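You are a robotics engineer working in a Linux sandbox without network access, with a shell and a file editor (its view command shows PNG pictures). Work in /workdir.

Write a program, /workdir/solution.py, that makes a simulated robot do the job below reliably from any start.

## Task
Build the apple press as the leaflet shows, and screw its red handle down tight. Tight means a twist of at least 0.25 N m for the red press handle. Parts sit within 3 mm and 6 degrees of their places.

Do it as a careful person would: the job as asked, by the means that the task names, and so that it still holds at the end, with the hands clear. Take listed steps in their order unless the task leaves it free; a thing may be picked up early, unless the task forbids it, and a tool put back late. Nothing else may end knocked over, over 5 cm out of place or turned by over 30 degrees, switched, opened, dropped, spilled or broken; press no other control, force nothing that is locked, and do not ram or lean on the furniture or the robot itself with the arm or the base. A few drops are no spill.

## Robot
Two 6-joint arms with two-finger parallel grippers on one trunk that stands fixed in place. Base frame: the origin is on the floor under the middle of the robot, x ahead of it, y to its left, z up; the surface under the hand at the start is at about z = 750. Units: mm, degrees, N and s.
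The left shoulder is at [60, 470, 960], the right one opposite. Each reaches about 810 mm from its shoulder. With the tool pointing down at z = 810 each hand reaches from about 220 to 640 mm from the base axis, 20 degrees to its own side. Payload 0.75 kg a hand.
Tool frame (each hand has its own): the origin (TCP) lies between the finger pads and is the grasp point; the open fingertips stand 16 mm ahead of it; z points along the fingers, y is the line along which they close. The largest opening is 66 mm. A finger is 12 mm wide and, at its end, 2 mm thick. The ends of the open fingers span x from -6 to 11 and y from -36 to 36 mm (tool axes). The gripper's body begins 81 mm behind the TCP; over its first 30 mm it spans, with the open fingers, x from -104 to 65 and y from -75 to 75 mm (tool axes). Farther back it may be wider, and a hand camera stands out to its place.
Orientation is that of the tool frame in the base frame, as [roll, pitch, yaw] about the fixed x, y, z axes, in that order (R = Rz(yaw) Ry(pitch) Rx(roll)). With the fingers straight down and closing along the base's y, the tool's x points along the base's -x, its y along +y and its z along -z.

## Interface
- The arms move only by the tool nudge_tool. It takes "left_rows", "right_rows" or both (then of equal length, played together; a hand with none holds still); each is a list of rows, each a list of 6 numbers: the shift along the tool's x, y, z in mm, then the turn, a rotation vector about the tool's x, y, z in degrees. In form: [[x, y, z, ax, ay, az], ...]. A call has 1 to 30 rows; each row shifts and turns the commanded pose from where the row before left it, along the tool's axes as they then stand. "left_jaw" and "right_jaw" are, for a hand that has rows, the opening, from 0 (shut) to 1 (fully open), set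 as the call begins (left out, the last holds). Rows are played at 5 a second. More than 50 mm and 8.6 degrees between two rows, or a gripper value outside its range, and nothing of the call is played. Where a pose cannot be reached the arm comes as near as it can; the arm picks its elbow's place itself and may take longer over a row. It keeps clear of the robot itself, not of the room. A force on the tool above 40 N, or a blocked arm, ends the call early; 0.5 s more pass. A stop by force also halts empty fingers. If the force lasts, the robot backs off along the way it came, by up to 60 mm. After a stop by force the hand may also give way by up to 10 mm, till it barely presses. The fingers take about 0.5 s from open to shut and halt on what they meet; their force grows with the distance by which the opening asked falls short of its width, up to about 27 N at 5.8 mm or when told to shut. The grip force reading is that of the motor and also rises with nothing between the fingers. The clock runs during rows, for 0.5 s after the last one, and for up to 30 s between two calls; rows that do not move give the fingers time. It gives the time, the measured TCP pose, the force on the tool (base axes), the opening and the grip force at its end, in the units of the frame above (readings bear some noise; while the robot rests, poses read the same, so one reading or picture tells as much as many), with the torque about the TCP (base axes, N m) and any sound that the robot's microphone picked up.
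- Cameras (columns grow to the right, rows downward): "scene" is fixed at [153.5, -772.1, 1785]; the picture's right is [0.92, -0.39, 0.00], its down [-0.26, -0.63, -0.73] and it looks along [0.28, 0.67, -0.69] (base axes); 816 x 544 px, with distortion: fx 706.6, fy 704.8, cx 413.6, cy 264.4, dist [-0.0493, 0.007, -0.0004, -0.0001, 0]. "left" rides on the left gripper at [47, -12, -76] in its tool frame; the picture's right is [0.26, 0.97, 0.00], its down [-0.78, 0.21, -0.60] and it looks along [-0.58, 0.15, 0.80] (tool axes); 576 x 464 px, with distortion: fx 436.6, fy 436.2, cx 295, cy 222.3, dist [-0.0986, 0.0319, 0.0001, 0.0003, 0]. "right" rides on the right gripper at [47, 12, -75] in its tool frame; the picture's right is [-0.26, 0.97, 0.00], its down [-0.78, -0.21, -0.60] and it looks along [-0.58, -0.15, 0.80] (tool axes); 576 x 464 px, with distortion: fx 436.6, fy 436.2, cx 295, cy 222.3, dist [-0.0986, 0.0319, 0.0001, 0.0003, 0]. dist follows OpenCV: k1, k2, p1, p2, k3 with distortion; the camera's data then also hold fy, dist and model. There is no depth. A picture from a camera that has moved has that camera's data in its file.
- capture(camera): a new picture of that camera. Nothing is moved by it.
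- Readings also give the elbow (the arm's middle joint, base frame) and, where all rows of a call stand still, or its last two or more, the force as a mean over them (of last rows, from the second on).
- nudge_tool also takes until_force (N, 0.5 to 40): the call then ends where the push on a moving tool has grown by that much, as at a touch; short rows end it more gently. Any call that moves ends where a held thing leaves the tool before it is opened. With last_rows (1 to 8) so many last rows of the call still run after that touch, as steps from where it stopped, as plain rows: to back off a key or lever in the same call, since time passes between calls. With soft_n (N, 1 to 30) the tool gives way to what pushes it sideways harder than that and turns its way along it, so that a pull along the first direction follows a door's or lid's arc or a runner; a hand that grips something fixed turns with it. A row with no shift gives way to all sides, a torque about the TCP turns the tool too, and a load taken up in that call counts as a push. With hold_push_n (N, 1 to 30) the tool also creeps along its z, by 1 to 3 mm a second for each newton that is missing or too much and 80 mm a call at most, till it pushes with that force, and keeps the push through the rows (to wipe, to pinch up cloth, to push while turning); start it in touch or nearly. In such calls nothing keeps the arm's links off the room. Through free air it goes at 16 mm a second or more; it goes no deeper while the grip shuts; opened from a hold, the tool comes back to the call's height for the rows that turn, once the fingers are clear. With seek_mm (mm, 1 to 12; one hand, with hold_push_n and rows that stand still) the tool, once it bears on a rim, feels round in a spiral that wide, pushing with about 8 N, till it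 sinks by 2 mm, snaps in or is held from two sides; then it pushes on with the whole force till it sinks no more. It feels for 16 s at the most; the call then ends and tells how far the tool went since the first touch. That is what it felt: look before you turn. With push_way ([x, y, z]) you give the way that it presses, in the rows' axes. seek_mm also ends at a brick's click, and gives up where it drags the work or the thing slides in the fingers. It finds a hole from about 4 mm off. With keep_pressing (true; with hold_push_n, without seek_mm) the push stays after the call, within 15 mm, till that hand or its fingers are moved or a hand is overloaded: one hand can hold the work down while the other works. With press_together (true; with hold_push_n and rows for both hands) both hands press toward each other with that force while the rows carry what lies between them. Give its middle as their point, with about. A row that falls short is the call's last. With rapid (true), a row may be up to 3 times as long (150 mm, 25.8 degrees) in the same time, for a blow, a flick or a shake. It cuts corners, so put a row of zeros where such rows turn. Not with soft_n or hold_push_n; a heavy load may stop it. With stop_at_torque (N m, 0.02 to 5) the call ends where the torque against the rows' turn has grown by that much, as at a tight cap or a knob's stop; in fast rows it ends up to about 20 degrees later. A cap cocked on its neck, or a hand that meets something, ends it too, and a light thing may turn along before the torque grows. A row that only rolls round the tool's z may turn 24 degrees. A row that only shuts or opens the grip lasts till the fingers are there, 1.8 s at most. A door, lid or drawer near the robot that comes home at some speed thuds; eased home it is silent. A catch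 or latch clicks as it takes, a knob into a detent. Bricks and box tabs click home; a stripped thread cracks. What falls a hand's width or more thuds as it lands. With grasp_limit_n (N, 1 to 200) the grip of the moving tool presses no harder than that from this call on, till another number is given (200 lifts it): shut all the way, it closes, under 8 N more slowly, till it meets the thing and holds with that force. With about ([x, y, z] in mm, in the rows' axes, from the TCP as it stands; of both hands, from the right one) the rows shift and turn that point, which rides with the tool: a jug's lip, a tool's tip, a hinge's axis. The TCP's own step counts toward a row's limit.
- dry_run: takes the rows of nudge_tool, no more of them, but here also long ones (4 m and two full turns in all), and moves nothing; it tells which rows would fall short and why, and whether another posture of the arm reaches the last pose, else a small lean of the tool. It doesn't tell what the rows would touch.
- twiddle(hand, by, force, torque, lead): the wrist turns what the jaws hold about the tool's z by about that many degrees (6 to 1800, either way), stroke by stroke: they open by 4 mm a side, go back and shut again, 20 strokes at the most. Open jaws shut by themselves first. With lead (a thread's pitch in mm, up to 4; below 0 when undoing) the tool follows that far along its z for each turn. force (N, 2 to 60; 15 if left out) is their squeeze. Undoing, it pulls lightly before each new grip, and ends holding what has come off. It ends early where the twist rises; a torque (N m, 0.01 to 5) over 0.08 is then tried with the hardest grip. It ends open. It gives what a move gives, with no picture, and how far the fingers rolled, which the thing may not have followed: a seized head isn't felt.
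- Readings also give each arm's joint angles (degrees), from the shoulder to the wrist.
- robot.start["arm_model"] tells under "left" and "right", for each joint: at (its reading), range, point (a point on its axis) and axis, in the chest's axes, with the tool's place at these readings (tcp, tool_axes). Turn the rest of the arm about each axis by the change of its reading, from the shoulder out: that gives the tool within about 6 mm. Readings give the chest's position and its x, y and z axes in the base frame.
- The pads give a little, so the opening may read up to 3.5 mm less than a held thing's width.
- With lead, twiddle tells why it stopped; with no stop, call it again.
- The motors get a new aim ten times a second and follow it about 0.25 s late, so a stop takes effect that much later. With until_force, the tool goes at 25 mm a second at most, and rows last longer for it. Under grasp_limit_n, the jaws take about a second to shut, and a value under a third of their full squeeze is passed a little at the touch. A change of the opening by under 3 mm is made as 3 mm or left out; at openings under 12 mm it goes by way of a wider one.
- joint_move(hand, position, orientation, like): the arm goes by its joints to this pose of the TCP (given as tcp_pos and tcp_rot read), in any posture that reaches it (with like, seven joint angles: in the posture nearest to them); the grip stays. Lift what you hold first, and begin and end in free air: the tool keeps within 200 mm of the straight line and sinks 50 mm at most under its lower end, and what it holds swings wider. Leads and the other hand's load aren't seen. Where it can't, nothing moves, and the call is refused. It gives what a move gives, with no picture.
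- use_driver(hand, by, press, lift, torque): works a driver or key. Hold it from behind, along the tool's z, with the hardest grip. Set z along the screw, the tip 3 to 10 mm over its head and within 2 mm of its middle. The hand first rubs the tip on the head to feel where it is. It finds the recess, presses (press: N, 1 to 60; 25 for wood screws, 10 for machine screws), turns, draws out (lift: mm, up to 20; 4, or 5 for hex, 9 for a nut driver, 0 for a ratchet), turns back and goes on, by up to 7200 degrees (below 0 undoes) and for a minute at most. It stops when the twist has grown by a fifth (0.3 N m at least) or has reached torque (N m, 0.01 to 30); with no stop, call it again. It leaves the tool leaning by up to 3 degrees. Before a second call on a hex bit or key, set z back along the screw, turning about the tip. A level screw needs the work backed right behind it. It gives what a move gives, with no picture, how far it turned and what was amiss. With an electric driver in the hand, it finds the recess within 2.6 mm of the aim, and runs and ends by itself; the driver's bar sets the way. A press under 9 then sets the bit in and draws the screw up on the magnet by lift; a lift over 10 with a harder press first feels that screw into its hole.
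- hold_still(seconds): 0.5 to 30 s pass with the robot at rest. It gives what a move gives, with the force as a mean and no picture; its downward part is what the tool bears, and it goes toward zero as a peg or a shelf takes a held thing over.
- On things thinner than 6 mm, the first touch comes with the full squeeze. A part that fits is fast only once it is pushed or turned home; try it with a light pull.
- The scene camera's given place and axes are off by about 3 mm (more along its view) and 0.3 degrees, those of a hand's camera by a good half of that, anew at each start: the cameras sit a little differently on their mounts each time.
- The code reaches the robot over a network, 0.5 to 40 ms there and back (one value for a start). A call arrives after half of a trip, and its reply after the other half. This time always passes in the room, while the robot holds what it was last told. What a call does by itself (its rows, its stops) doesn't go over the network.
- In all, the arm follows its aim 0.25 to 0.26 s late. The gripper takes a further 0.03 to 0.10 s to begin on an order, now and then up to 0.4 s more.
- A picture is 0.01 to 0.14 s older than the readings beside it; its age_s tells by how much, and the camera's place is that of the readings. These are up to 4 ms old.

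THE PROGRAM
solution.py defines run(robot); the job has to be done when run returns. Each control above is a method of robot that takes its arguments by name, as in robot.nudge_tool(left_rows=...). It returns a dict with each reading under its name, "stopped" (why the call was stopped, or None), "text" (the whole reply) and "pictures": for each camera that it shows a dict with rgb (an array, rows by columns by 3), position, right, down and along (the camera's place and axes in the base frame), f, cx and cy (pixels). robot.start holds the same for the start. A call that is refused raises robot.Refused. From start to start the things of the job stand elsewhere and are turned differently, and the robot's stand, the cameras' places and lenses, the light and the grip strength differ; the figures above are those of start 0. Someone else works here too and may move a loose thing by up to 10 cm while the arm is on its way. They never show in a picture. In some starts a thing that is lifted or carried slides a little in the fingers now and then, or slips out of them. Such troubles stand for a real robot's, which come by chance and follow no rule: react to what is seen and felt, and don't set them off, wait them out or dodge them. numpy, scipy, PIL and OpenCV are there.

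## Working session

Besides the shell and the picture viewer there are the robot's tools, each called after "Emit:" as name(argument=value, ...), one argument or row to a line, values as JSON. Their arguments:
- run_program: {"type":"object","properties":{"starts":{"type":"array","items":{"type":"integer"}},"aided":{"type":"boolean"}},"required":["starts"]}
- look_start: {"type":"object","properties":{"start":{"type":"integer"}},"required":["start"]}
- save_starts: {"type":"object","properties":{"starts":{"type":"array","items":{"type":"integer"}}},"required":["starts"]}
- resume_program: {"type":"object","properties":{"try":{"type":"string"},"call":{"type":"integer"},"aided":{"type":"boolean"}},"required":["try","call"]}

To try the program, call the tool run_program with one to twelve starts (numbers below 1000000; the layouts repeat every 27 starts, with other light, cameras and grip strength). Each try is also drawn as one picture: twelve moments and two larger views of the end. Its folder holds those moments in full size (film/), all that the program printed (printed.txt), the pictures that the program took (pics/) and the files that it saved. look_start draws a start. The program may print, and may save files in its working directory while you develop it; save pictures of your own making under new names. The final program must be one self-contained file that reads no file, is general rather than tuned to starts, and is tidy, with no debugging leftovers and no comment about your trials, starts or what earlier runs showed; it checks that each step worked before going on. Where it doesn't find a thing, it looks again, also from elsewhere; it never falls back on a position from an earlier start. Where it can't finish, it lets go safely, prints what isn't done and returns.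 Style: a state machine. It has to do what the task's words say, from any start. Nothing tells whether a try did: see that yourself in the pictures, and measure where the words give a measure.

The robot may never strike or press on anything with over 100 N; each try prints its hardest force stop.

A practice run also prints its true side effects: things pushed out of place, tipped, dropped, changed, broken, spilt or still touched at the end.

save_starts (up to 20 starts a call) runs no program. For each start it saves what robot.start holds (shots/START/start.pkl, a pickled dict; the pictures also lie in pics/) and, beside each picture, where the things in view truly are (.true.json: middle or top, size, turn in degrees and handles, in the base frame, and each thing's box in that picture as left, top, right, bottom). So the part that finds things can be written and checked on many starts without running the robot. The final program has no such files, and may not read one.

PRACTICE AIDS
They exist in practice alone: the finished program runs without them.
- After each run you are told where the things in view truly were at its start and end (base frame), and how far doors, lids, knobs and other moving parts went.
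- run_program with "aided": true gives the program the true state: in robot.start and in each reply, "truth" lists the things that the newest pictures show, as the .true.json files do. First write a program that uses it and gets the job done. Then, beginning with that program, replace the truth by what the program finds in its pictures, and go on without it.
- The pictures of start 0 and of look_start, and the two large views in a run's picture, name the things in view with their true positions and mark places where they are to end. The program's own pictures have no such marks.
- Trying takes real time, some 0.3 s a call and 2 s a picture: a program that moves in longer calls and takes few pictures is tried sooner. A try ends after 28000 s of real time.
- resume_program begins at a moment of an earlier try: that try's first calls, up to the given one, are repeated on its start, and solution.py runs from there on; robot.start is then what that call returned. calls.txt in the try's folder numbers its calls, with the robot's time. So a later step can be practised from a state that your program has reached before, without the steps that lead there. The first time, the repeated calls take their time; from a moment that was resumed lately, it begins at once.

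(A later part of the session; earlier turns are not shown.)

```bash
cd /workdir && sed -n 420,500p src/j_job.py; cat src/i_plan.py
```

```text
        return self.stroke

    def finish(self):
        gap = self.gap()
        if gap > 2.5:
            raise Trouble(f'the handle is stiff {gap:.0f} mm over the washer')
        self.tight = True
        return self.withdraw

    def withdraw(self):
        for arm in self.bench.arms:
            self.bench.park(arm)
        return None

    # ------------------------------------------------------------ when a step has not worked

    def back_off(self, arm):
        """Draws an empty hand back along its fingers, if it is close to something."""
        if self.bench.clearance(arm, arm.q[None], self.bench.obstacles())[0] < 10:
            arm.glide(arm.pose() @ shift(z=-BACK_OFF), step=6)

    def recover(self):
        """Gets the hands free, and goes on from what is known now."""
        bench, part = self.bench, self.part
        if self.tight:
            return self.withdraw
        if part is None:
            return self.survey
        if self.move and self.move.arm.held:
            return self.persist
        self.views = []
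        if self.move:
            self.planner.shunned.append(self.move.pick_posture)
        for arm in bench.arms:
            self.back_off(arm)
        if part.seated:
            part.loosen((0, 0, 1, 0, 0, 30))
            return self.screw
        return self.inspect if part.T is not None else self.search

    def persist(self):
        """Goes on after a trouble with the part in hand: by where it is, and by whether it is still held."""
        move, part = self.move, self.part
        arm, place = move.arm, move.place
        arm.jaws(0)
        off, height = place.offset(part), self.height()
        in_line = norm(off[:2, 3]) < 10 and height < place.gates[0] + 6
        if not self.holding():
            if in_line and height < move.drop + 6:
                return self.release
            arm.held, self.views, self.tour = None, [], None
            part.lose()
            arm.glide(arm.pose() @ shift(z=-BACK_OFF), step=6)
            return self.search
        part.loosen(self.play(IN_HAND), inv(part.T))
        if in_line:
            move.stalls += 1
            if move.stalls < 3:
                return self.lower
            if part.name != 'stave' and height < place.gates[0] - 12:
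                return self.release
            self.shift_held(shift(z=place.rise - height) @ arm.pose())
        return self.redirect

    def give_up(self):
        """Puts down what is held, as low over a free place as can be, and withdraws."""
        move = self.move
        if move and move.arm.held and self.holding():
            self.move = self.planner.aside(move) or move
            self.carry()
            self.sink(self.move.drop)
            self.release()
        for arm in self.bench.arms:
            self.back_off(arm)
        return self.withdraw


# ---------------------------------------------------------------- choosing grasps

BACK_OFF, LIFT, HOVER = 45.0, 36.0, 18.0
ANGLES = np.arange(0, 360, 15.0)


class Place:
    """Where a part is to go: an upright frame in a parent, the turns about its axis that do as well,
    the heights above it at which the part must be in line, and how the part rests in the frame."""

    def __init__(self, parent, T, spins, gates, rise=None, final=False, rest=np.eye(4)):
        self.parent, self.T, self.spins, self.gates, self.final = parent, T, np.array(spins), gates, final
        self.rise, self.rest = gates[0] + HOVER if rise is None else rise, rest

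    def pose(self):
        return self.parent.pose() @ self.T

    def spun(self, degrees):
        spins = (self.spins - degrees) % 360
        return Place(self.parent, self.T @ turn('z', degrees), spins, self.gates, self.rise, self.final, self.rest)

    def offset(self, part):
        """A part's pose relative to the one that it is to have."""
        return inv(self.pose()) @ part.pose() @ inv(self.rest)

    def holds(self, part):
        off = self.offset(part)
        return norm(off[:2, 3]) < 4 and abs(off[2, 3]) < 3.2 and tilt_of(off) < 4


class Move:
    """One part taken by one arm to one place."""

    def __init__(self, arm, part, hold, opening, postures, place, merit):
        self.arm, self.part, self.opening = arm, part, opening
        self.grasp, self.width, self.drop = hold.T, hold.width, hold.drop * place.final
        self.pick_posture, self.place_posture = postures
        self.place, self.merit, self.stalls = place, merit, 0


def approach_opening(width, tight):
    return width + 9 if tight else min(WIDEST, max(width + 20, 40))


def release_opening(width):
    return max(width + 4.5, 13.0)


class Planner:
    """Rates each way to hold a part, where it lies and where it goes, by reach and clearance.

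    Postures in which a move has just failed are shunned.
    """

    def __init__(self, bench):
        self.bench, self.shunned = bench, []

    def rate(self, arm, part, holds, W, rise, angles, opening, dropping=False, astride=True):
        """Merits [angle, hold] of holding the part at the pose W, and the postures to do so.

        With astride, the open hand must also keep clear of the part itself.
        """
        obstacles = self.bench.obstacles([part])
        grasps = np.array([shift(z=hold.drop * dropping) @ hold.T for hold in holds])
        tools = (W @ turn('z', ANGLES)[:, None] @ grasps)[:, :, None]
        q = joints_for(arm.side, np.broadcast_to(tools, tools.shape[:2] + (2, 4, 4)), np.array([False, True]))
        ways = [tools @ shift(z=-s * BACK_OFF) for s in (0.2, 0.55, 1)]
        ways += [shift(z=s * rise) @ tools for s in (0.3, 0.65, 1)]
        path = np.stack([q] + [joints_like(arm.side, way, q) for way in ways], axis=3)
        room = arm.slack(path).min(axis=3)
        steady = np.abs(np.nan_to_num(path - q[..., None, :])).max(axis=(3, 4)) < 50
        merits = np.where((room > 2) & steady & angles[:, None, None], np.minimum(room, 16) / 4, -np.inf)
        merits -= np.nan_to_num(np.abs(q[..., 3])) / 90
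        merits -= 6 * np.nan_to_num(np.maximum(0, arm.strain(q, part) - arm.TOO_HEAVY)) ** 2
        for posture in self.shunned:
            merits -= 1.5 * (np.abs(q - posture).max(axis=-1) < 12)
        best = merits.argmax(axis=2)[..., None]
        merits = np.take_along_axis(merits, best, 2)[..., 0]
        path = np.take_along_axis(path, best[..., None, None], 2)[:, :, 0]
        widths = np.array([hold.width for hold in holds])
        for width in set(widths):
            able = np.isfinite(merits) & (widths == width)
            if able.any():
                itself = self.bench.clearance(arm, path[able][:, :4].reshape(-1, 6), [(part.kind.shape, W)] * astride,
                                              opening(width), most=4)
                gaps = self.bench.clearance(arm, path[able].reshape(-1, 6), obstacles, opening(width), most=6)
                gaps = gaps.reshape(-1, 7).min(axis=1)
                fits = (gaps > 0.8) & (itself.reshape(-1, 4).min(axis=1) > 0.8)
                merits[able] += np.where(fits, 4 * np.log(np.maximum(gaps, 0.1) / 6) / 2, -np.inf)
        return merits, path[:, :, 0]

    def picks(self, arm, part, W, tight=False):
        return self.rate(arm, part, part.kind.holds, W, LIFT, ANGLES % part.kind.sides == 0,
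                         lambda width: approach_opening(width, tight)) + (tight,)

    def drops(self, arm, part, place):
        angles = np.isin(ANGLES, (place.spins[:, None] + ANGLES[ANGLES % part.kind.sides == 0]) % 360)
        return self.rate(arm, part, part.kind.holds, place.pose(), place.rise, angles, release_opening, place.final)

    def pair(self, arm, part, place, picks, drops):
        """The best move from ratings at both ends; None if no hold does for both."""
        spins = place.spins
        merits = np.array([picks[0] + np.roll(drops[0], -round(spin / 15), axis=0) for spin in spins])
        merits += [hold.merit for hold in part.kind.holds] + 0.3 * self.bench.rng.random(merits.shape)
        s, a, k = np.nonzero(np.isfinite(merits))
        if not len(s):
            return None
        grasps = turn('z', ANGLES[a]) @ np.array([hold.T for hold in part.kind.holds])[k]
        first, last = picks[1][a, k], drops[1][(a + np.round(spins[s] / 15).astype(int)) % len(ANGLES), k]
        halfway = tool_at(arm.side, (first + last) / 2) @ inv(grasps)
        tumble = np.arccos(np.clip(halfway[:, 2, 2], -1, 1)) / RAD
        merits = merits[s, a, k] - tumble * (0.015 + part.kind.kg / 3) - np.abs(first - last).max(axis=1) / 150
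        merits -= 1.5 * (first[:, 4] * last[:, 4] < 0)
        n = merits.argmax()
        hold = part.kind.holds[k[n]]._replace(T=grasps[n])
        return Move(arm, part, hold, approach_opening(hold.width, picks[2]), (first[n], last[n]),
                    place.spun(spins[s[n]]), merits[n] + 0.8)

    def towards(self, arm, part, holds, starts, place, tight=False):
        """The best move to a place by one of a few holds, which begin at the postures starts; None if none gets there."""
        laid = [hold._replace(T=place.rest @ hold.T) for hold in holds]
        if min(hold.T[2, 2] for hold in laid) > (-0.7 if tilt_of(place.rest) else 0.1):
            return None
        merits, postures = self.rate(arm, part, laid, place.pose(), place.rise, np.isin(ANGLES, place.spins),
                                     release_opening, place.final, False)
        merits += [hold.merit for hold in holds] - np.nan_to_num(np.abs(postures - starts).max(axis=2)) / 60
        a, k = np.unravel_index(merits.argmax(), merits.shape)
        if np.isfinite(merits[a, k]):
            return Move(arm, part, holds[k], approach_opening(holds[k].width, tight), (starts[k], postures[a, k]),
                        place.spun(ANGLES[a]), merits[a, k])
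        return None

    def onward(self, move, places):
        """How a move can go on to the first of these places that the part, as it now sits in the fingers, can reach."""
        hold = Hold(inv(move.part.T), move.width, 0.0, move.drop)
        moves = (self.towards(move.arm, move.part, [hold], move.arm.q[None], place) for place in places)
        return next(filter(None, moves), None)

    def aside(self, move):
        """How a held part can be put down out of the way."""
        return self.onward(move, itertools.chain(self.stages(move.part), self.layings(move.part)))

    def seats(self, part):
        """Where a part belongs in the press; for a stave, the free slots, the farthest first."""
        bench, height = self.bench, SEATS[part.name]
        if part.name == 'stave':
            slots = [Place(bench.floor, T, (0, 180), [98, 20], 104, True) for T in bench.vacant(bench.floor, part)]
            return sorted(slots, key=lambda slot: -norm((slot.pose()[:3, 3] - SHOULDERS['left'])[:2]))
        gates = [SPINDLE + 4 - height] + [COLLAR + 4 - height] * (part.name in ('pan', 'floor'))
        spins = ANGLES[ANGLES % {'pan': 360, 'floor': 90}.get(part.name, 15) == 0]
        if part.name == 'hoop':
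            return [Place(bench.floor, shift(z=height - SEATS['floor']), spins, gates + [21], final=True)]
        spout = turn('z', 180 + wrap(yaw_of(bench.stand.T), 90) - yaw_of(bench.stand.T))
        return [Place(bench.stand, shift(z=height) @ spout, spins, gates, final=True)]

    def holes(self, stave):
        return [Place(self.bench.rack, T, (0, 180), [RACK + 4]) for T in self.bench.vacant(self.bench.rack, stave)]

    def spots(self, part, margin, rest=np.eye(4)):
        """The places on the mat that leave a part, resting like this, a margin all round."""
        bench = self.bench
        corners = apply(rest, part.kind.shape.corners) * [1, 1, 0]
        corners = corners[ConvexHull(corners[:, :2]).vertices]
        edge = bench.mat.kind.shape.corners.max(axis=0) - 0.6 * corners[:, 1].max() - 3 - margin
        spots = np.array([shift(x, y) for x in np.arange(-edge[0], edge[0], 15) for y in np.arange(-edge[1], edge[1], 15)])
        others = [(thing.kind.shape, thing.pose()) for thing in bench.things([part, bench.mat])] + [(PLATFORM, np.eye(4))]
        points = np.vstack([corners * share + z * UP for share in (1, 0.5) for z in (6, 42)])
        poses, radii = bench.mat.pose() @ spots, np.zeros(len(points))
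        free = np.array([bench.gaps(apply(poses @ turn('z', spin), points), radii, others, margin + 1)
                         for spin in (ANGLES if np.ptp(norm(corners, axis=1)) > 5 else [0])]) > margin
        free = np.broadcast_to(free, (len(ANGLES), len(spots))).T
        return [Place(bench.mat, T, ANGLES[spins], [5.0], rest=rest)
                for T, spins in zip(spots, free) if spins.mean() > 0.45]

    @staticmethod
    def apart(places, cost, gap, count):
        """The cheapest of these places that lie a gap from each other."""
        at = np.array([place.pose()[:3, 3] for place in places]).reshape(-1, 3)
        return [places[k] for k in distinct(at, -np.array([cost(point) for point in at]), count, gap, len(at))]

    def stages(self, part):
        """Places where a part can be stood to be taken up anew, the handiest for both hands first."""
        bench = self.bench
        places = self.holes(part) if part.name == 'stave' else self.spots(part, 12)
        if part in (bench.hoop, bench.piston):
            places += [Place(bench.rack, shift(0, y, RACK), ANGLES, [5.0]) for y in (67.5, 22.5, -22.5)]
        places = [place for place in places if place.parent is bench.mat or self.free(part, place)]
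        return self.apart(places, lambda point: max(norm(point - at) for at in SHOULDERS.values()), 40, 6)

    def free(self, part, place):
        """Whether no loose thing lies in a part's way down to a place."""
        loose = [(other.kind.shape, other.pose()) for other in self.bench.parts
                 if other is not part and other.T is not None and not other.seated]
        skin = apply(place.pose() @ np.array([shift(z=z) for z in (0, 8, 20, 40)]) @ place.rest, part.kind.skin)
        return bool(self.bench.gaps(skin, np.zeros(len(part.kind.skin)), loose).min() > 2)

    def layings(self, part):
        """Places, the nearest first, where a part can be laid down and then be taken in a hold that stands it up."""
        kind, at = part.kind, part.pose()[:3, 3]
        spots = self.spots(part, 20, kind.toppled[0]) if kind.spare else []
        for place in self.apart(spots, lambda point: norm(point - at), 60, 24):
            holds = [hold._replace(T=place.rest @ turn('z', a) @ hold.T) for hold in kind.spare
                     for a in range(0, 360, max(kind.sides, 90)) if hold.T[2, 2] < -0.42]
            steep, W = [hold for hold in holds if hold.T[2, 2] < -0.5], place.pose()
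            merits = self.rate(self.bench.nearer(W[:3, 3]), part, steep, W, LIFT, np.isin(ANGLES, place.spins[::2]),
                               lambda width: width + 20, astride=False)[0]
            spins = ANGLES[merits.max(axis=1) > 0.8]
            for rest, a in itertools.product(kind.toppled, range(0, 360, kind.sides)) if len(spins) else ():
                yield Place(place.parent, place.T, spins, place.gates, rest=rest @ turn('z', a))

    def plan(self, parts):
        """The next move that brings one of these like parts nearer to a seat; None if there is none."""
        fitter, seats = self.bench.left, self.seats(parts[0])
        seat = next((seat for seat in seats if self.free(parts[0], seat)), seats[0])
        if tilt_of(parts[0].pose()) > 50:
            return self.rescue(parts[0], seats)
        parts = sorted(parts, key=lambda part: norm(part.pose()[:3, 3] - SHOULDERS['left']))
        drops = self.drops(fitter, parts[0], seat)
        moves = []
        for tight in (False, True):
            moves += [self.pair(fitter, part, seat, self.picks(fitter, part, part.pose(), tight), drops)
                      for part in parts[:3]]
            moves = [move for move in moves if move]
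            if any(move.merit > 2.5 for move in moves):
                return max(moves, key=lambda move: move.merit)
        for move in self.relays(parts[-1], seat, drops):
            moves.append(move)
            if max(move.merit for move in moves) > 3 - len(moves) / 2:
                break
        return max(moves, key=lambda move: move.merit) if moves else self.rescue(parts[0], seats)

    def relays(self, part, seat, drops):
        """Moves that put a part down where the left hand can take it to its seat."""
        fitter = self.bench.left
        for tight, arm in itertools.product((False, True), self.bench.arms[::-1]):
            picks = self.picks(arm, part, part.pose(), tight)
            for stage in self.stages(part) if np.isfinite(picks[0]).any() else ():
                there = self.drops(arm, part, stage)
                for spins in stage.spins[::3, None] if part is self.bench.pan else [stage.spins]:
                    stage.spins = spins
                    first = self.pair(arm, part, stage, picks, there)
                    then = first and self.pair(fitter, part, seat, self.picks(fitter, part, first.place.pose()), drops)
                    if then:
                        first.merit = min(first.merit, then.merit) - 2.5
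                        yield first

    def rescue(self, part, seats):
        """A move for a part that lies awkwardly: to stand it up or, failing that, to lay it down in the open."""
        bench, kind = self.bench, part.kind
        holds, grasps = list(kind.holds) + kind.spare, []
        for F, arm, tight in itertools.product([np.eye(4)] + END_FOR_END.get(part.name, []), bench.arms, (False, True)):
            merits, postures = self.rate(arm, part, holds, part.pose() @ F, LIFT, ANGLES % kind.sides == 0,
                                         lambda width: approach_opening(width, tight))
            merits += 0.5 * bench.rng.random(merits.shape) - tight
            best = [(a, k) for k, a in enumerate(merits.argmax(axis=0)) if np.isfinite(merits[a, k])]
            if best:
                grasps.append((F, arm, tight, [holds[k]._replace(T=turn('z', ANGLES[a]) @ holds[k].T, merit=merits[a, k])
                                               for a, k in best], np.array([postures[at] for at in best])))
        for places in itertools.chain([seats + self.stages(part)], zip(self.layings(part))) if grasps else ():
            moves = [(self.towards(arm, part, chosen, starts, place, tight), F) for F, arm, tight, chosen, starts in grasps
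                     for place in places if arm is bench.left or not place.final]
            move, F = max([found for found in moves if found[0]], key=lambda found: found[0].merit, default=(None, None))
            if move:
                part.relabel(F)
                return move
        return None
```

```bash
cd /workdir && cat src/f_arm.py; cat src/e_belief.py
```

```text
# ---------------------------------------------------------------- moving an arm

class Trouble(Exception):
    """A step did not work; the text says why."""


class Lag:
    """How far each joint comes to rest beyond its aim: sag and friction, kept up to date by the readings."""
    SAG = np.array([0, 0.165, 0.11, 0.6, 0.55, 0.6])
    FRICTION, DRAG = np.array([0.13, 0.1, 0.05, 0.2, 0.15, 0.15]), np.array([0, 0.105, 0.085, 0, 0, 0])
    STIFFNESS = np.array([0.75, 4.6, 4.0, 0.18, 0.65, 0.18])
    SCATTER = np.array([0.06, 0.11, 0.14, 0.1, 0.12, 0.1])

    def __init__(self):
        self.trim = np.zeros((6, 2))
        self.P = self.SCATTER[:, None, None] ** 2 * np.diag([4.0, 1.0])

    def at(self, own, load, ways):
        """The lag under the torques of the arm's own weight and of a load, for joints that move these ways."""
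        friction = self.FRICTION + self.DRAG * np.abs(own + load) + self.trim[:, 1]
        return self.SAG * own + load / self.STIFFNESS + self.trim[:, 0] - ways * friction

    def learn(self, missed, ways, moved):
        drift = np.minimum(0.5 + np.abs(moved) / 8, 3)
        self.P += self.SCATTER[:, None, None] ** 2 * drift[:, None, None] * np.diag([1.0, 0.03])
        if np.abs(missed).max() < 1.5:
            H = np.c_[np.abs(ways), -ways]
            PH = (self.P @ H[..., None])[..., 0]
            gain = PH / ((PH * H).sum(axis=1) + self.SCATTER ** 2)[:, None]
            self.trim += gain * missed[:, None]
            self.P -= gain[:, :, None] * PH[:, None]


class Arm:
    """One arm. The true joint angles are the read ones plus errors that the belief estimates."""
    OFFSET, FLEX = (0.7, 0.7, 0.9, 1.6, 1.3, 4.0), (0.01, 0.03, 0.06, 0.3, 0.3, 0.5)
    PLAY, WOBBLE = (0.01, 0.01, 0.01, 0.04, 0.04, 0.12), (0.02, 0.03, 0.025, 0.08, 0.07, 0.08)
    STILL = np.array([0.05, 0.12, 0.09, 0.12, 0.11, 0.2])
    HEAVY, TOO_HEAVY = 8.4, 9.9

    def __init__(self, side, robot, belief, on_reply):
        self.side, self.robot, self.belief, self.on_reply = side, robot, belief, on_reply
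        self.rows = belief.add(self, np.r_[self.OFFSET, self.FLEX, self.PLAY, self.WOBBLE])
        self.errors = np.zeros((4, 6))
        self.errors[1, 3:], self.errors[2, 5] = (0.25, 0.15, 0.3), 0.1
        self.camera = Thing(belief, side)
        self.camera.put(self, MOUNTS[side], (1.5, 1.2, 1.5, 0.18, 0.18, 0.18))
        self.held = self.read = self.order = None
        self.lag, self.strained = Lag(), False
        self.take(robot.start)

    def take(self, reply):
        """Takes in a reading; the tool's pose sharpens the rounded joint angles."""
        side = self.side
        q = np.delete(reply[side + '_joint angles'], 2) * SIGNS[side]
        tool = pose(reply[side + '_tcp_pos'], Rotation.from_euler('xyz', reply[side + '_tcp_rot'], True).as_matrix())
        links = frames(side, q)
        J, weights = jacobian(links), np.array([100.0] * 3 + [625.0] * 3)
        q = q + np.linalg.solve(J.T * weights @ J + 625 * np.eye(6), J.T * weights @ twist(inv(links[5]) @ tool))
        if self.read is not None:
            keep = np.exp(-np.abs(q - self.read) / 4)
            self.errors[3] *= keep
            self.belief.fade(self.rows[18:], keep, np.sqrt(1 - keep ** 2) * self.WOBBLE)
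        self.read, self.opening = q, reply[side + '_gripper_width']
        self.torque = np.array(reply[side + '_wrist_torque'])
        self.causes = self.causes_at(q)
        self.correct(np.zeros(24))

    def torques(self, q):
        """The joints' torques from the arm's own weight, and those from what it holds."""
        links = frames(self.side, q)
        load = [] if self.held is None else [(5, apply(self.held.T, self.held.kind.core.mean(axis=0)), self.held.kind.kg)]
        return gravity_torques(links, MASSES), gravity_torques(links, load)

    def strain(self, q, load=None):
        """The shoulder's torque at these postures, with a thing in the hand."""
        return gravity_torques(frames(self.side, q), MASSES + [(5, np.zeros(3), load.kind.kg if load else 0)])[..., 1]

    def causes_at(self, q):
        torques = sum(self.torques(q))
        return np.array([np.ones(6), torques - [0, 6, 3.3, 0, 0, 0], np.tanh(torques / 0.03), np.ones(6)])

    def correct(self, change):
        self.errors += change.reshape(4, 6)
        self.q = self.read + (self.errors * self.causes).sum(axis=0)
        self.links = frames(self.side, self.q)

    def doubt(self):
        """Allows for the arm having shifted in its joints."""
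        self.belief.fade(self.rows[18:], np.ones(6), np.full(6, 0.3))

    def pose(self):
        return self.links[5]

    def sensitivity(self):
        H = np.zeros((6, len(self.belief.P)))
        H[:, self.rows] = np.tile(jacobian(self.links), 4) * self.causes.ravel()
        return H

    def bodies(self, q=None, opening=None):
        """The arm as (shape, pose) pairs, fingers first."""
        links = self.links if q is None else frames(self.side, q)
        half = (self.opening if opening is None else opening) / 2
        return ([(shape, links[5] @ shift(y=sign * half)) for sign, shape in FINGERS.items()]
                + [(shape, links[k]) for k, shape in LINK_SHAPES.items()])

    def slack(self, q):
        return slack(q - self.errors[0] * [1, 1, 0, 1, 0, 1])

    def orders(self, path):
        """The aims that lead along a path of true joint angles, and each joint's last way."""
        at, order, ways, orders = self.read, None if self.strained else self.order, np.zeros(6), []
        for q in path:
            errors = self.errors * self.causes_at(q)
            q = q - errors[:3].sum(axis=0) - errors[3] * np.exp(-np.abs(q - self.q) / 4)
            moves = np.abs(q - at) > self.STILL
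            ways = np.where(moves, np.sign(q - at), ways)
            aim = q - self.lag.at(*self.torques(q), ways)
            order, at = aim if order is None else np.where(moves, aim, order), np.where(moves, q, at)
            orders.append(order)
        return orders, ways

    def call(self, control, order, ways, **arguments):
        """Calls a control that ends at this aim. ways is None if the hand may then bear on something."""
        before = self.read
        reply = getattr(self.robot, control)(**arguments)
        self.on_reply(reply)
        self.order, self.strained = None if reply['stopped'] else order, ways is None
        if ways is not None and not reply['stopped']:
            self.lag.learn(self.read - order - self.lag.at(*self.torques(self.read), ways), ways, self.read - before)
        return reply['stopped']

    def swing(self, goal):
        """Goes by the joints through free air. Stretched out, the shoulder has strength for short legs only."""
        legs = np.linspace(self.q, goal, int(abs(goal[1] - self.q[1]) / 4) + 2)
        heavy = np.r_[self.strain(legs, self.held) > self.HEAVY, True]
        for k in range(1, len(legs)):
            stopped = (heavy[k] or heavy[k + 1]) and self.leg(legs[k])
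            if stopped:
                raise Trouble(f'the {self.side} arm was stopped: {stopped}')

    def leg(self, q, splits=2):
        """One joint move; in halves if the robot finds no way."""
        orders, ways = self.orders([q])
        order = np.clip(orders[0], LOWEST - 8 * (LOWEST > 0) + 0.5, HIGHEST - 0.5)
        T = tool_at(self.side, order)
        angles = Rotation.from_matrix(T[:3, :3]).as_euler('xyz', degrees=True)
        try:
            return self.call('joint_move', order, ways, hand=self.side, position=T[:3, 3].tolist(),
                             orientation=angles.tolist(), like=np.insert(order * SIGNS[self.side], 2, 0).tolist())
        except self.robot.Refused:
            if not splits:
                raise
            return self.leg(0.55 * self.q + 0.45 * q, splits - 1) or self.leg(q, splits - 1)

    def play(self, orders, ways=None, **options):
        """Sends aims as rows, with more between those that lie far apart, 30 to a call."""
        aims, orders = np.array([self.order, *orders]), []
        for a, b in zip(aims, aims[1:]):
            way = twist(inv(tool_at(self.side, a)) @ tool_at(self.side, b))
            orders += list(np.linspace(a, b, int(max(norm(way[:3]) / 40, norm(way[3:]) / 7.5)) + 2)[1:])
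        for first in range(0, len(orders), 30):
            part = orders[first:first + 30]
            tools = tool_at(self.side, np.array([self.order] + part))
            options[self.side + '_rows'] = [twist(inv(A) @ B).tolist() for A, B in zip(tools, tools[1:])]
            stopped = self.call('nudge_tool', part[-1], ways if first + 30 >= len(orders) else None, **options)
            if stopped:
                return stopped
        return None

    def follow(self, path):
        """Goes through postures in free air, more slowly where the shoulder is near the end of its strength."""
        self.anchor()
        steps = np.where(self.strain(path, self.held) > self.TOO_HEAVY, 3, 1)
        path = np.vstack([np.linspace(a, b, n + 1)[1:] for a, b, n in zip([self.q, *path], path, steps)])
        orders, ways = self.orders(path)
        stopped = self.play(orders + orders[-1:], ways)
        if stopped:
            raise Trouble(f'the {self.side} arm was stopped: {stopped}')

    def anchor(self):
        """After a stop the motors' aim is unknown; this sets it to where the arm is."""
        if self.order is None:
            self.leg(self.q)
        if self.order is None:
            raise Trouble(f'the {self.side} arm is blocked')

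    def glide(self, *targets, step=10.0, push=0.0, free=True, **options):
        """Takes the tool along straight lines, then presses down with push newtons; free: it touches nothing."""
        self.anchor()
        path, start = [self.q], self.pose()
        for target in targets:
            way = twist(inv(start) @ target)
            n = int(max(norm(way[:3]) / step, norm(way[3:]) / min(step, 7.0))) + 1
            for k in range(1, n + 1):
                path.append(joints_like(self.side, blend(start, target, k / n), path[-1]))
            start = target
        if self.slack(np.array(path[1:])).min() < -4:
            raise Trouble(f'the {self.side} arm cannot follow a straight line here')
        orders, ways = self.orders(path[1:])
        if push:
            links = frames(self.side, path[-1])
            torques = jacobian(links)[:3].T @ -links[5][2, :3] * push / RAD / 1000
            orders += [orders[-1] + share * torques / Lag.STIFFNESS for share in (0.5, 1)]
        return self.play(orders + orders[-1:], ways if free and not push else None, **options)

    def miss(self, target, point=(0, 0, 0)):
        """How far a point of the tool is from where it would be at target; height and turns count less."""
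        off = apply(self.pose(), point) - apply(target, point)
        return max(norm(off[:2]), abs(off[2]) / 2, norm(twist(inv(target) @ self.pose())[3:]))

    def settle(self, *targets, within, point=(0, 0, 0)):
        """Glides through free air and corrects till the tool is within so many mm of the last target."""
        for attempt in range(5):
            if self.miss(targets[-1], point) < within * (1 + attempt / 8):
                return
            stopped = self.glide(*targets)
            if stopped:
                raise Trouble(f'the {self.side} arm was stopped: {stopped}')
            targets = targets[-1:]

    def roll(self, frame, start, end, **options):
        """Rolls the tool about the z axis of a frame; gives the twist (N m) that it then bears against the roll."""
        stopped = self.glide(*[frame @ turn('z', a) for a in np.linspace(start, end, 5)[1:]], free=False, **options)
        borne = -self.torque @ self.pose()[:3, 2]
        if stopped and borne < options['stop_at_torque'] * 0.7:
            raise Trouble(f'the {self.side} hand was stopped as it turned: {stopped}')
        return borne

    def jaws(self, opening):
        self.anchor()
        strained = self.strained
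        self.play([self.order] * 2, **{self.side + '_jaw': min(opening / WIDEST, 1.0)})
        self.strained = strained or not opening


# ---------------------------------------------------------------- what is known of the world

class Belief:
    """A Kalman filter over the arms' hidden errors and the poses of cameras and things."""

    def __init__(self):
        self.P, self.nodes = np.zeros((0, 0)), []

    def add(self, node, spread):
        n = len(self.P)
        self.P = np.pad(self.P, (0, len(spread)))
        self.P[n:, n:] = np.diag(np.square(spread))
        self.nodes.append(node)
        return np.arange(n, len(self.P))

    def fade(self, rows, keep, spread):
        """Some errors keep a share of their values and take on new ones of this spread."""
        self.P[rows] *= np.reshape(keep, (-1, 1))
        self.P[:, rows] *= keep
        self.P[rows, rows] += np.square(spread)

    def relative(self, node, to):
        """The pose of node in the frame of another, and how it depends on the errors."""
        T = inv(to.pose()) @ node.pose()
        return T, node.sensitivity() - adjoint(inv(T)) @ to.sensitivity()

    def spread(self, node, to):
        H = self.relative(node, to)[1]
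        return H @ self.P @ H.T

    def learn(self, H, prior, fit):
        gain = self.P @ H.T @ inv(prior)
        self.P -= gain @ (prior - inv(inv(prior) + fit.information)) @ gain.T
        self.P = (self.P + self.P.T) / 2
        change = gain @ fit.off
        for node in self.nodes:
            node.correct(change[node.rows])


class Thing:
    """A part or a camera. Its pose T is given in its parent: a thing, an arm or, if None, the room."""

    def __init__(self, belief, name):
        self.belief, self.name, self.kind = belief, name, KINDS.get(name)
        self.parent, self.T, self.seated, self.near = None, None, False, None
        self.rows = belief.add(self, np.zeros(6))

    def put(self, parent, T, spread, frame=np.eye(4)):
        self.parent, self.T = parent, T
        self.belief.fade(self.rows, 0.0, 0.0)
        self.loosen(spread, frame)

    def lose(self):
        """Forgets the pose, but for the place where the thing was last believed to be."""
        self.near = self.pose()[:3, 3]
        self.parent = self.T = None

    def relabel(self, F):
        """Goes over to the frame F of a thing that looks the same in it."""
        A, P = adjoint(inv(F)), self.belief.P
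        self.T = self.T @ F
        P[self.rows] = A @ P[self.rows]
        P[:, self.rows] = P[:, self.rows] @ A.T

    def loosen(self, spread, frame=np.eye(4)):
        """Adds to the doubt about the pose; spread is meant in a frame that is given in the thing's own."""
        root = adjoint(frame) * spread
        self.belief.P[np.ix_(self.rows, self.rows)] += root @ root.T

    def pose(self):
        return self.T if self.parent is None else self.parent.pose() @ self.T

    def sensitivity(self):
        if self.parent is None:
            H = np.zeros((6, len(self.belief.P)))
        else:
            H = adjoint(inv(self.T)) @ self.parent.sensitivity()
        H[:, self.rows] += np.eye(6)
        return H

    def correct(self, change):
        if self.T is not None:
            self.T = self.T @ small(change)
```

```bash
cd /workdir && cat src/g_bench.py
```

```text
# ---------------------------------------------------------------- the bench: looking and keeping clear

PARTS = ['pan', 'floor'] + ['stave'] * 12 + ['hoop', 'piston', 'washer', 'handle']
PARKS = [np.array([waist, -64, 156, 0, 38, 0.0]) for waist in (0, -65, 65)]
PLATFORM = Shape().solid(box(-400, 208, -620, 620, 600, 838))
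for x, y, _ in SHOULDERS.values():
    PLATFORM.solid(circle(78, 800, 8) + (x, y, 0), circle(78, 925, 8) + (x, y, 0))
TABLE_TOP = Shape().solid(box(200, 1100, -900, 900, -200, 0))
LEAFLET = Shape().solid(box(190, 500, -600, 130, -MAT, 0), box(290, 500, -600, 130, 280, 281))
NEXT_TABLE = Shape().solid(box(-210, 600, 580, 1100, -MAT, 95))
MARGIN, TABLE_EDGE = 20.0, -200.0
IN_SLOT, PUSHED = (0.4, 0.4, 0.4, 1.0, 0.8, 1.2), (7.0, 7.0, 0.0, 0.0, 0.0, 3.5)


class Bench:
    """The arms, cameras and things, as far as they are known."""

    def __init__(self, robot):
        self.robot, self.belief, self.rng = robot, Belief(), np.random.default_rng(0)
        self.arms = [Arm(side, robot, self.belief, self.take) for side in ('left', 'right')]
        self.left, self.right = self.arms
        self.lenses = {name: Picture(data) for name, data in robot.start['pictures'].items()}
        self.casts = {name: np.zeros(2) for name in self.lenses}
        self.scene = Thing(self.belief, 'scene')
        self.scene.put(None, self.lenses['scene'].told, (3, 3, 5, 0.3, 0.3, 0.3))
        self.top, self.mat, self.stand, self.rack = (Thing(self.belief, name) for name in ('top', 'mat', 'stand', 'rack'))
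        self.top.put(None, shift(z=TABLE + MAT), (0, 0, 3, 0.05, 0.05, 0))
        self.parts = [Thing(self.belief, name) for name in PARTS]
        self.pan, self.floor, *self.staves, self.hoop, self.piston, self.washer, self.handle = self.parts

    def take(self, reply):
        for arm in self.arms:
            arm.take(reply)

    def other(self, arm):
        return self.right if arm is self.left else self.left

    def things(self, but=()):
        return [thing for thing in [self.mat, self.stand, self.rack] + self.parts
                if thing.T is not None and thing not in but]

    def vacant(self, parent, but=None):
        """The holes of the rack, or the slots of the floor, in which no stave stands."""
        feet = [stave.pose()[:3, 3] for stave in self.staves if stave.parent is parent and stave is not but]
        return [T for T in (HOLES if parent is self.rack else SLOTS)
                if all(norm(foot - (parent.pose() @ T)[:3, 3]) > 10 for foot in feet)]

    # ------------------------------------------------------------ looking

    def shoot(self, camera):
        """A picture, its colours balanced by the mat or, before that is found, by its brightest parts."""
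        self.take(self.robot.hold_still(seconds=0.5))
        picture = Picture(self.robot.capture(camera=camera.name)['pictures'][camera.name])
        hues = picture.hues()
        if self.mat.T is None:
            light = picture.smooth.sum(axis=2)
            self.casts[camera.name] = np.median(hues[light >= np.percentile(light, 85)], axis=0)
        else:
            casts = hues.reshape(-1, 2)[::7] - MAT_HUE
            casts = casts[norm(casts - self.casts[camera.name], axis=1) < 0.1]
            if len(casts) > hues.size / 14 * 0.15:
                self.casts[camera.name] = np.median(casts, axis=0)
        picture.cast = self.casts[camera.name]
        return picture

    def covers(self, view, but=(), bodies=None):
        """What may hide a thing, in the frame of a camera (view: room to camera)."""
        if bodies is None:
            bodies = self.left.bodies() + self.right.bodies()
        found = [(thing.kind.shape, view @ thing.pose(), 0.6) for thing in self.things(but)]
        for shape, T in bodies:
            if shape.distance(inv(view @ T)[None, :3, 3])[0] > 4:
                found.append((shape, view @ T, 1.2))
        return found

    @staticmethod
    def faults(thing, T):
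        """The spread of even the best fit of a thing at the pose T in a camera; a thin thing shows its distance poorly."""
        middle, thin = apply(T, thing.kind.shape.middle), thing.name == 'stave'
        sight = pose(middle) @ small(np.r_[0, 0, 0, np.cross(UP, unit(middle)) / RAD])
        depth, tilt = (10.0, 1.5) if thin else (2.0, 0.25)
        spread = np.r_[np.array([0.5, 0.5, depth]) * max(0.25, norm(middle) / 1000), tilt, tilt, 0.1]
        root = adjoint(inv(T) @ sight) * spread
        return root @ root.T + np.diag([0, 0, 0, 0, 0, 9.0 * thin])

    def prior(self, camera, thing):
        """A thing's pose in a camera, its sensitivity and its spread."""
        T, H = self.belief.relative(thing, camera)
        return T, H, H @ self.belief.P @ H.T + self.faults(thing, T)

    def fit(self, picture, camera, thing):
        T, _, prior = self.prior(camera, thing)
        return search(picture, thing.kind.shape, T, prior, self.covers(inv(camera.pose()), [thing]), self.rng)

    def measure(self, picture, camera, thing, least=0.55, fewest=16):
        """Fits a thing where it is believed to be, and learns from a good fit."""
        fit = self.fit(picture, camera, thing)
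        fit.good = fit.count >= fewest and fit.score >= least and fit.surprise < 40
        if fit.good:
            self.belief.learn(*self.prior(camera, thing)[1:], fit)
        return fit

    def track(self, picture, camera, thing, spread, frame=np.eye(4), fewest=16, bearer=None):
        """Measures a thing that may have shifted by this spread, alone or with its bearer.

        The shift is believed only if the thing fits clearly better so.
        """
        T, _, prior = self.prior(camera, thing)
        root, others = adjoint(frame) * spread, self.covers(inv(camera.pose()), [thing])
        near, far = (search(picture, thing.kind.shape, T, P, others, self.rng) for P in (prior, prior + root @ root.T))
        far.good = far.count >= 36 and far.score > max(0.66, near.score + 0.07 * (near.count > 0 and near.surprise < 25))
        if not far.good:
            return self.measure(picture, camera, thing, fewest=fewest)
        (bearer or thing).loosen(spread, frame)
        self.adopt(picture, camera, thing, far)
        return far

    def adopt(self, picture, camera, thing, found):
        """Learns from a thing that a fit has found."""
        T, H, prior = self.prior(camera, thing)
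        fit = Fit(picture, thing.kind.shape, T, prior, self.covers(inv(camera.pose()), [thing]), found.T, (1.5, 1, 1))
        if fit.count:
            self.belief.learn(H, prior, fit)

    def look(self, camera):
        """Takes a picture and sets the camera's pose right by the fixed things in it, the best seen first.

        One that is in plain view and does not fit at all may have been pushed.
        """
        picture = self.shoot(camera)
        marks = [part for part in (self.pan, self.floor) if part.seated] + [self.rack, self.stand]
        shown = {mark: len(self.contour(picture, camera.pose(), mark)) for mark in marks if mark.T is not None}
        steady = set()
        for mark in sorted((mark for mark in shown if shown[mark] > 70), key=shown.get, reverse=True):
            bearer = self.rack if mark is self.rack else self.stand
            fit = self.measure(picture, camera, mark, 0.62)
            if fit.score > 0.7 and not fit.good and camera.parent:
                camera.parent.doubt()
                self.measure(picture, camera, mark, 0.7)
            elif fit.score < 0.4 and fit.count > 110 and bearer not in steady:
                self.track(picture, camera, mark, PUSHED, bearer=bearer)
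            if fit.score > 0.6:
                steady.add(bearer)
        return picture

    def contour(self, lens, eye, thing, W=None, bodies=None):
        view = inv(eye)
        return Contour(lens, thing.kind.shape, view @ (thing.pose() if W is None else W),
                       self.covers(view, [thing], bodies))

    # ------------------------------------------------------------ keeping clear

    def obstacles(self, but=()):
        found = [(PLATFORM, np.eye(4))] + [(thing.kind.shape, shift(z=-1.5 * (thing is self.mat)) @ thing.pose())
                                           for thing in self.things(but)]
        if self.mat.T is None:
            return found + [(TABLE_TOP, shift(x=100, z=TABLE + MAT + SPINDLE))]
        mat = self.mat.pose()
        return found + [(TABLE_TOP, shift(z=mat[2, 3] - MAT - 1.5)), (LEAFLET, mat), (NEXT_TABLE, mat)]

    @staticmethod
    def gaps(points, radii, obstacles, most=30.0):
        """For each row of balls, the least distance to the obstacles, up to most."""
        least = np.full(len(points), most)
        lows, highs = points - (radii + most)[:, None], points + (radii + most)[:, None]
        for shape, T in obstacles:
            corners = apply(T, shape.corners)
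            low, high = corners.min(axis=0), corners.max(axis=0)
            rows = np.flatnonzero(((highs.max(axis=1) > low) & (lows.min(axis=1) < high)).all(axis=1))
            i, j = np.nonzero(((highs[rows] > low) & (lows[rows] < high)).all(axis=2))
            for first in range(0, len(i), 20000):
                a, b = rows[i[first:first + 20000]], j[first:first + 20000]
                np.minimum.at(least, a, shape.distance(apply(inv(T), points[a, b])) - radii[b])
        return least

    def clearance(self, arm, q, obstacles, opening=None, held=None, most=30.0):
        """The least distance of the arm, and of what it holds, from the obstacles at each posture."""
        links, half = frames(arm.side, q), (arm.opening if opening is None else opening) / 2
        skin = [points + (0, sign * half, 0) for sign, points in FINGER_SKINS.items()]
        if held is not None:
            skin.append(apply(held.T, held.kind.skin))
        sets = [(5, np.pad(np.vstack(skin), ((0, 0), (0, 1))))] + [(k, np.array(b, float)) for k, b in BALLS.items()]
        points = np.concatenate([apply(links[:, k], balls[:, :3]) for k, balls in sets], axis=1)
        return self.gaps(points.astype(np.float32), np.concatenate([b[:, 3] for _, b in sets]), obstacles, most)

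    def way_out(self, part, lift):
        """The least shift sideways after which a part can be lifted clear of the pan."""
        ways = np.vstack([np.zeros(3)] + [circle(r, 4, 12) for r in (12, 24, 36, 48)])
        if not self.pan.seated or part.pose()[2, 3] > self.pan.pose()[2, 3]:
            return ways[0]
        rises = np.arange(6, lift + 1, 6)[:, None] * UP
        path = np.concatenate([ways[:, None] * [[0.5], [1]], ways[:, None] + rises], axis=1)
        skin = apply(part.pose(), part.kind.skin)
        others = [(thing.kind.shape, thing.pose()) for thing in self.things([part, self.mat, self.rack])]
        gaps = self.gaps((path[:, :, None] + skin).reshape(-1, len(skin), 3), np.zeros(len(skin)), others, 3)
        gaps = gaps.reshape(len(ways), -1).min(axis=1)
        return ways[0 if gaps[0] > 0 else gaps.argmax()]

    def route(self, arm, goal, margin, direct):
        """Postures to go through, straight by the joints from each to the next; None if there are none."""
        obstacles = self.obstacles([arm.held]) + self.other(arm).bodies()

        def room(q):
            return self.clearance(arm, q, obstacles, held=arm.held)

        def passable(a, b):
            sweep = np.abs(b - a) @ np.array([750, 750, 520, 240, 240, 140]) * RAD
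            q = np.linspace(a, b, int(sweep / 24) + 3)
            p, gaps = tool_at(arm.side, q)[:, :3, 3], room(q)
            need = np.minimum(gaps[0] - 2 + 0.2 * norm(p - p[0], axis=1), gaps[-1] - 2 + 0.2 * norm(p - p[-1], axis=1))
            bulge = norm(p - np.linspace(p[0], p[-1], len(p)), axis=1).max()
            return (gaps >= np.minimum(need, margin)).all() and bulge < 170 and p[:, 2].min() > p[[0, -1], 2].min() - 35

        nodes, verdicts = [arm.q, goal], {} if direct else {(0, 1): False}
        for attempt in range(8):
            while True:
                steps = np.array(nodes)[:, None] - np.array(nodes)
                cost = norm(steps * [1.5, 1.5, 1.2, 0.4, 0.5, 0.25], axis=2) + 15
                for (a, b), verdict in verdicts.items():
                    cost[a, b] = cost[b, a] = cost[a, b] * (0.8 if verdict else 0)
                before, chain = dijkstra(cost, indices=0, return_predecessors=True)[1], [1]
                if before[1] < 0 or len(verdicts) > 40 * (attempt + 1):
                    break
                while chain[0] != 0:
                    chain.insert(0, before[chain[0]])
                for edge in (tuple(sorted(pair)) for pair in zip(chain, chain[1:])):
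                    if edge not in verdicts:
                        verdicts[edge] = passable(nodes[edge[0]], nodes[edge[1]])
                    if not verdicts[edge]:
                        break
                else:
                    return [nodes[k] for k in chain[1:]]
            nodes += [q for q in self.detours(arm, goal, attempt) if arm.slack(q) > 0 and room(q[None])[0] > margin]
        return None

    def detours(self, arm, goal, attempt):
        """Postures that a route may go by: above and behind its ends, and drawn back between them."""
        for end in (arm.q, goal):
            T = tool_at(arm.side, end)
            if attempt == 0:
                ways = [shift(z=70) @ T, shift(z=150) @ T @ shift(z=-30), T @ shift(z=-70)]
            else:
                ways = [pose(self.rng.normal(0, 50, 3) + 80 * UP) @ T @ shift(z=-40) for _ in range(3)]
            yield from (joints_like(arm.side, way, end) for way in ways)
            yield end - [0, 16, 0, 0, 0, 0] + self.rng.normal(0, 3, 6) * min(attempt, 3)
        for share in (0, 0.5, 1):
            q = arm.q + share * (goal - arm.q) + self.rng.normal(0, 8, 6) * min(attempt, 3)
            yield q + np.r_[0, (np.array([-30, 105]) - q[1:3]) * self.rng.uniform(0.4, 1), 0, 0, 0]

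    def lane(self, arm, goal):
        """Postures that carry a held part to a goal, low and away from the table's edge; None if there are none."""
        if goal[4] * arm.q[4] < 0:
            return None
        part, mat = arm.held, self.mat.pose()
        middle = apply(part.T, part.kind.shape.middle)
        a, b = apply(arm.pose(), middle), apply(tool_at(arm.side, goal), middle)
        stations = np.linspace(0, 1, int(max(norm((b - a)[:2]) / 22, np.abs(goal - arm.q).max() / 12)) + 2)
        levels = np.union1d([a[2], b[2]], np.arange(min(a[2], b[2]), max(a[2], b[2]) + 130, 22))
        grid = np.meshgrid(stations, np.arange(-88, 89, 22), levels, indexing='ij')
        along, aside, z = (axis.reshape(-1, 1) for axis in grid)
        points = np.c_[(a + along * (b - a) + aside * unit(np.cross(UP, b - a)))[:, :2], z]
        first, last = (np.argmin(norm(points - end, axis=1) + np.abs(along[:, 0] - s)) for s, end in enumerate((a, b)))
        like = arm.q + along * (goal - arm.q)
        tools = tool_at(arm.side, like)
        tools[:, :3, 3] = points - tools[:, :3, :3] @ middle
        q = joints_like(arm.side, tools, like)
        room, gaps = arm.slack(q), np.full(len(q), -99.0)
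        able = room >= min(2, room[first], room[last])
        gaps[able] = self.clearance(arm, q[able], self.obstacles([part]) + self.other(arm).bodies(), held=part, most=26)
        needs = [gaps[end] - 2 + 0.25 * norm((points - points[end])[:, :2], axis=1) for end in (first, last)]
        able &= gaps >= np.minimum(np.min(needs, axis=0), 12)
        risk = (1 + (points[:, 2] - mat[2, 3]) / 80 + np.maximum(0, 1 - (points[:, 0] - mat[0, 3] - TABLE_EDGE) / 110) * 6
                + 3 * ((26 - gaps) / 12) ** 2 + 4 * np.maximum(0, arm.strain(q, part) - arm.TOO_HEAVY))
        i, j = cKDTree(np.argwhere(np.ones(grid[0].shape))).query_pairs(1, p=np.inf, output_type='ndarray').T
        joined = able[i] & able[j] & (np.abs(q[i] - q[j]).max(axis=1) < 30)
        i, j = i[joined], j[joined]
        costs = csr_matrix(((norm(points[i] - points[j], axis=1) + 6) * (risk[i] + risk[j]), (i, j)), (len(q), len(q)))
        before, chain = dijkstra(costs, False, last, True)[1], [first]
        while before[chain[-1]] >= 0:
            chain.append(before[chain[-1]])
        return q[chain[1:]] if chain[-1] == last else None

    def travel(self, arm, goal, ahead=()):
        """Takes an arm through free air to a posture. The other arm, if empty, makes way, also for the postures ahead."""
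        other = self.other(arm)
        gap = self.clearance(arm, np.array([goal, *ahead]), other.bodies(), WIDEST, arm.held).min()
        if gap < MARGIN + 5 and not other.held:
            self.park(other)
        if np.abs(goal - arm.q).max() < 0.5:
            return
        for attempt in range(2 * bool(arm.held)):
            lane = self.lane(arm, goal)
            if lane is not None:
                return arm.follow(lane)
            self.park(other)
        for attempt, margin in enumerate(MARGIN * np.array([1, 1, 0.7, 0.45])):
            route = self.route(arm, goal, margin, not attempt)
            if route is None and not self.parked(other) and not other.held:
                self.park(other)
                route = self.route(arm, goal, margin, True)
            try:
                for q in route or ():
                    arm.swing(q)
            except self.robot.Refused:
                continue
            if route:
                return
        raise Trouble(f'no free way for the {arm.side} arm')

    def parked(self, arm):
        return arm.q[1] < -50

    def park(self, arm, rank=None):
        """Folds an arm up; with rank 0, 1, ... the way that leaves the scene camera its best, next best, ... view."""
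        def hidden(q):
            spots = np.stack(np.meshgrid(np.arange(260, 720, 30), np.arange(-380, 720, 30), [TABLE]), -1).reshape(-1, 3)
            eye = self.scene.T[:3, 3]
            return np.any([shape.hides(apply(inv(T), eye), apply(inv(T), spots), 5) for shape, T in arm.bodies(q)], 0).sum()

        if rank is not None:
            self.travel(arm, sorted(PARKS, key=hidden)[rank])
        elif not self.parked(arm):
            goal = np.r_[np.clip(arm.q[0], -30, 30), -55, 145, arm.q[3:]]
            if self.clearance(arm, goal[None], self.obstacles([arm.held]), held=arm.held)[0] < 28 or abs(goal[4]) > 70:
                goal = PARKS[0]
            self.travel(arm, goal)

    # ------------------------------------------------------------ where to look from

    def outlooks(self, arm, point, distances, downs, avoid=()):
        """Free postures in which a hand's camera faces a point, and what it costs to go to each."""
        around, down, roll = (a.ravel() + self.rng.uniform(-4, 4) for a in np.meshgrid(
            np.arange(0, 360, 15.0), downs, np.arange(0, 360, 30.0)))
        aims = pose(point) @ turn('z', around) @ turn('y', 90 + down) @ turn('z', roll)
        tools = np.concatenate([aims @ shift(z=-d) @ turn('x', 2.0) @ inv(arm.camera.T) for d in distances])
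        q = np.concatenate([joints_for(arm.side, tools, flip) for flip in (False, True)])
        q = self.rng.permutation(q[(arm.slack(q) > 4) & (np.abs(q[:, 3]) < 120)])[:260]
        q = q[self.clearance(arm, q, self.obstacles() + list(avoid), WIDEST) > MARGIN + 6] if len(q) else q
        strain = np.maximum(0, arm.strain(q) - arm.HEAVY)
        return q, norm((q - arm.q) * [1, 1, 1, 0.5, 0.5, 0.3], axis=1) ** 0.5 / 40 + 0.8 * strain

    def viewpoint(self, arm, cases, distances, avoid=(), unlike=()):
        """The posture from which a hand's camera tells most.

        cases are (thing, its pose, the other arm's bodies then); avoid are more bodies to keep
        clear of; unlike are earlier postures to differ from.
        """
        middle = np.mean([apply(W, thing.kind.shape.middle) for thing, W, _ in cases], axis=0)
        avoid = list(avoid) + [body for _, _, bodies in cases for body in bodies]
        q, costs = self.outlooks(arm, middle, distances, (22, 36, 50, 64, 78), avoid)
        if not len(q):
            return None
        if self.clearance(arm, arm.q[None], self.obstacles() + avoid, WIDEST)[0] > MARGIN + 6:
            q, costs = np.vstack([arm.q, q]), np.r_[0, costs]
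        for earlier in unlike:
            costs += 2.5 * np.exp(-(norm(q[:, 3:] - earlier[3:], axis=1) / 90) ** 2)
            away = norm(tool_at(arm.side, q)[:, :3, 3] - tool_at(arm.side, earlier)[:3, 3], axis=1)
            costs += 1.5 * np.exp(-(away / 110) ** 2)
        known = {thing: inv(self.belief.P[np.ix_(thing.rows, thing.rows)] * (thing.parent in self.arms) + np.eye(6) * 2)
                 for thing, _, _ in cases}
        order = np.argsort(costs + 0.4 * self.rng.random(len(q)) * (costs > 0))[:45]
        for k in order:
            eye, fingers = tool_at(arm.side, q[k]) @ arm.camera.T, arm.bodies(q[k], WIDEST)[:2]
            for thing, W, bodies in cases:
                across = self.contour(self.lenses[arm.side], eye, thing, W, fingers + bodies).across
                information = across.T @ across / Fit.NOISE ** 2 / max(1.0, len(across) / 60)
                information = information @ inv(np.eye(6) + self.faults(thing, inv(eye) @ W) @ information)
                spread = np.diag(inv(information * (len(across) > 20) + known[thing]))
                costs[k] += np.log(spread @ [1, 1, 0.5, 0.4, 0.4, 0.4 * (thing.kind.period != ROUND)] + 0.15) / len(cases)
                costs[k] -= 0.4 * np.log(len(across) + 10) / len(cases)
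        return q[order[costs[order].argmin()]]

    def view(self, arm, thing, distances, unlike=()):
        """Takes a hand's camera to a good view of a thing; False if it has none."""
        q = self.viewpoint(arm, [(thing, thing.pose(), [])], distances, unlike=unlike)
        if q is not None:
            self.visit(arm, q)
        return q is not None

    def nearer(self, point):
        return min(self.arms, key=lambda arm: norm(point - SHOULDERS[arm.side]))

    def overlook(self, point, distances=(280, 340)):
        """Takes the nearer hand's camera steeply over a point, and gives it; None if it cannot get there."""
        arm = self.nearer(point)
        q, costs = self.outlooks(arm, point, distances, (56, 68, 80))
        if not len(q):
            return None
        if norm((self.other(arm).pose()[:3, 3] - point)[:2]) < 200:
            self.park(self.other(arm))
        self.visit(arm, q[(costs + 0.3 * self.rng.random(len(q))).argmin()])
        return arm.camera

    def visit(self, arm, q, opening=WIDEST, ahead=()):
        """Takes an empty hand to a posture; its jaws close before the way and open after it."""
        self.open(arm, min(opening, arm.opening))
        self.travel(arm, q, ahead)
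        self.open(arm, opening)

    def open(self, arm, opening):
        if abs(arm.opening - opening) > 2:
            arm.jaws(opening)
```

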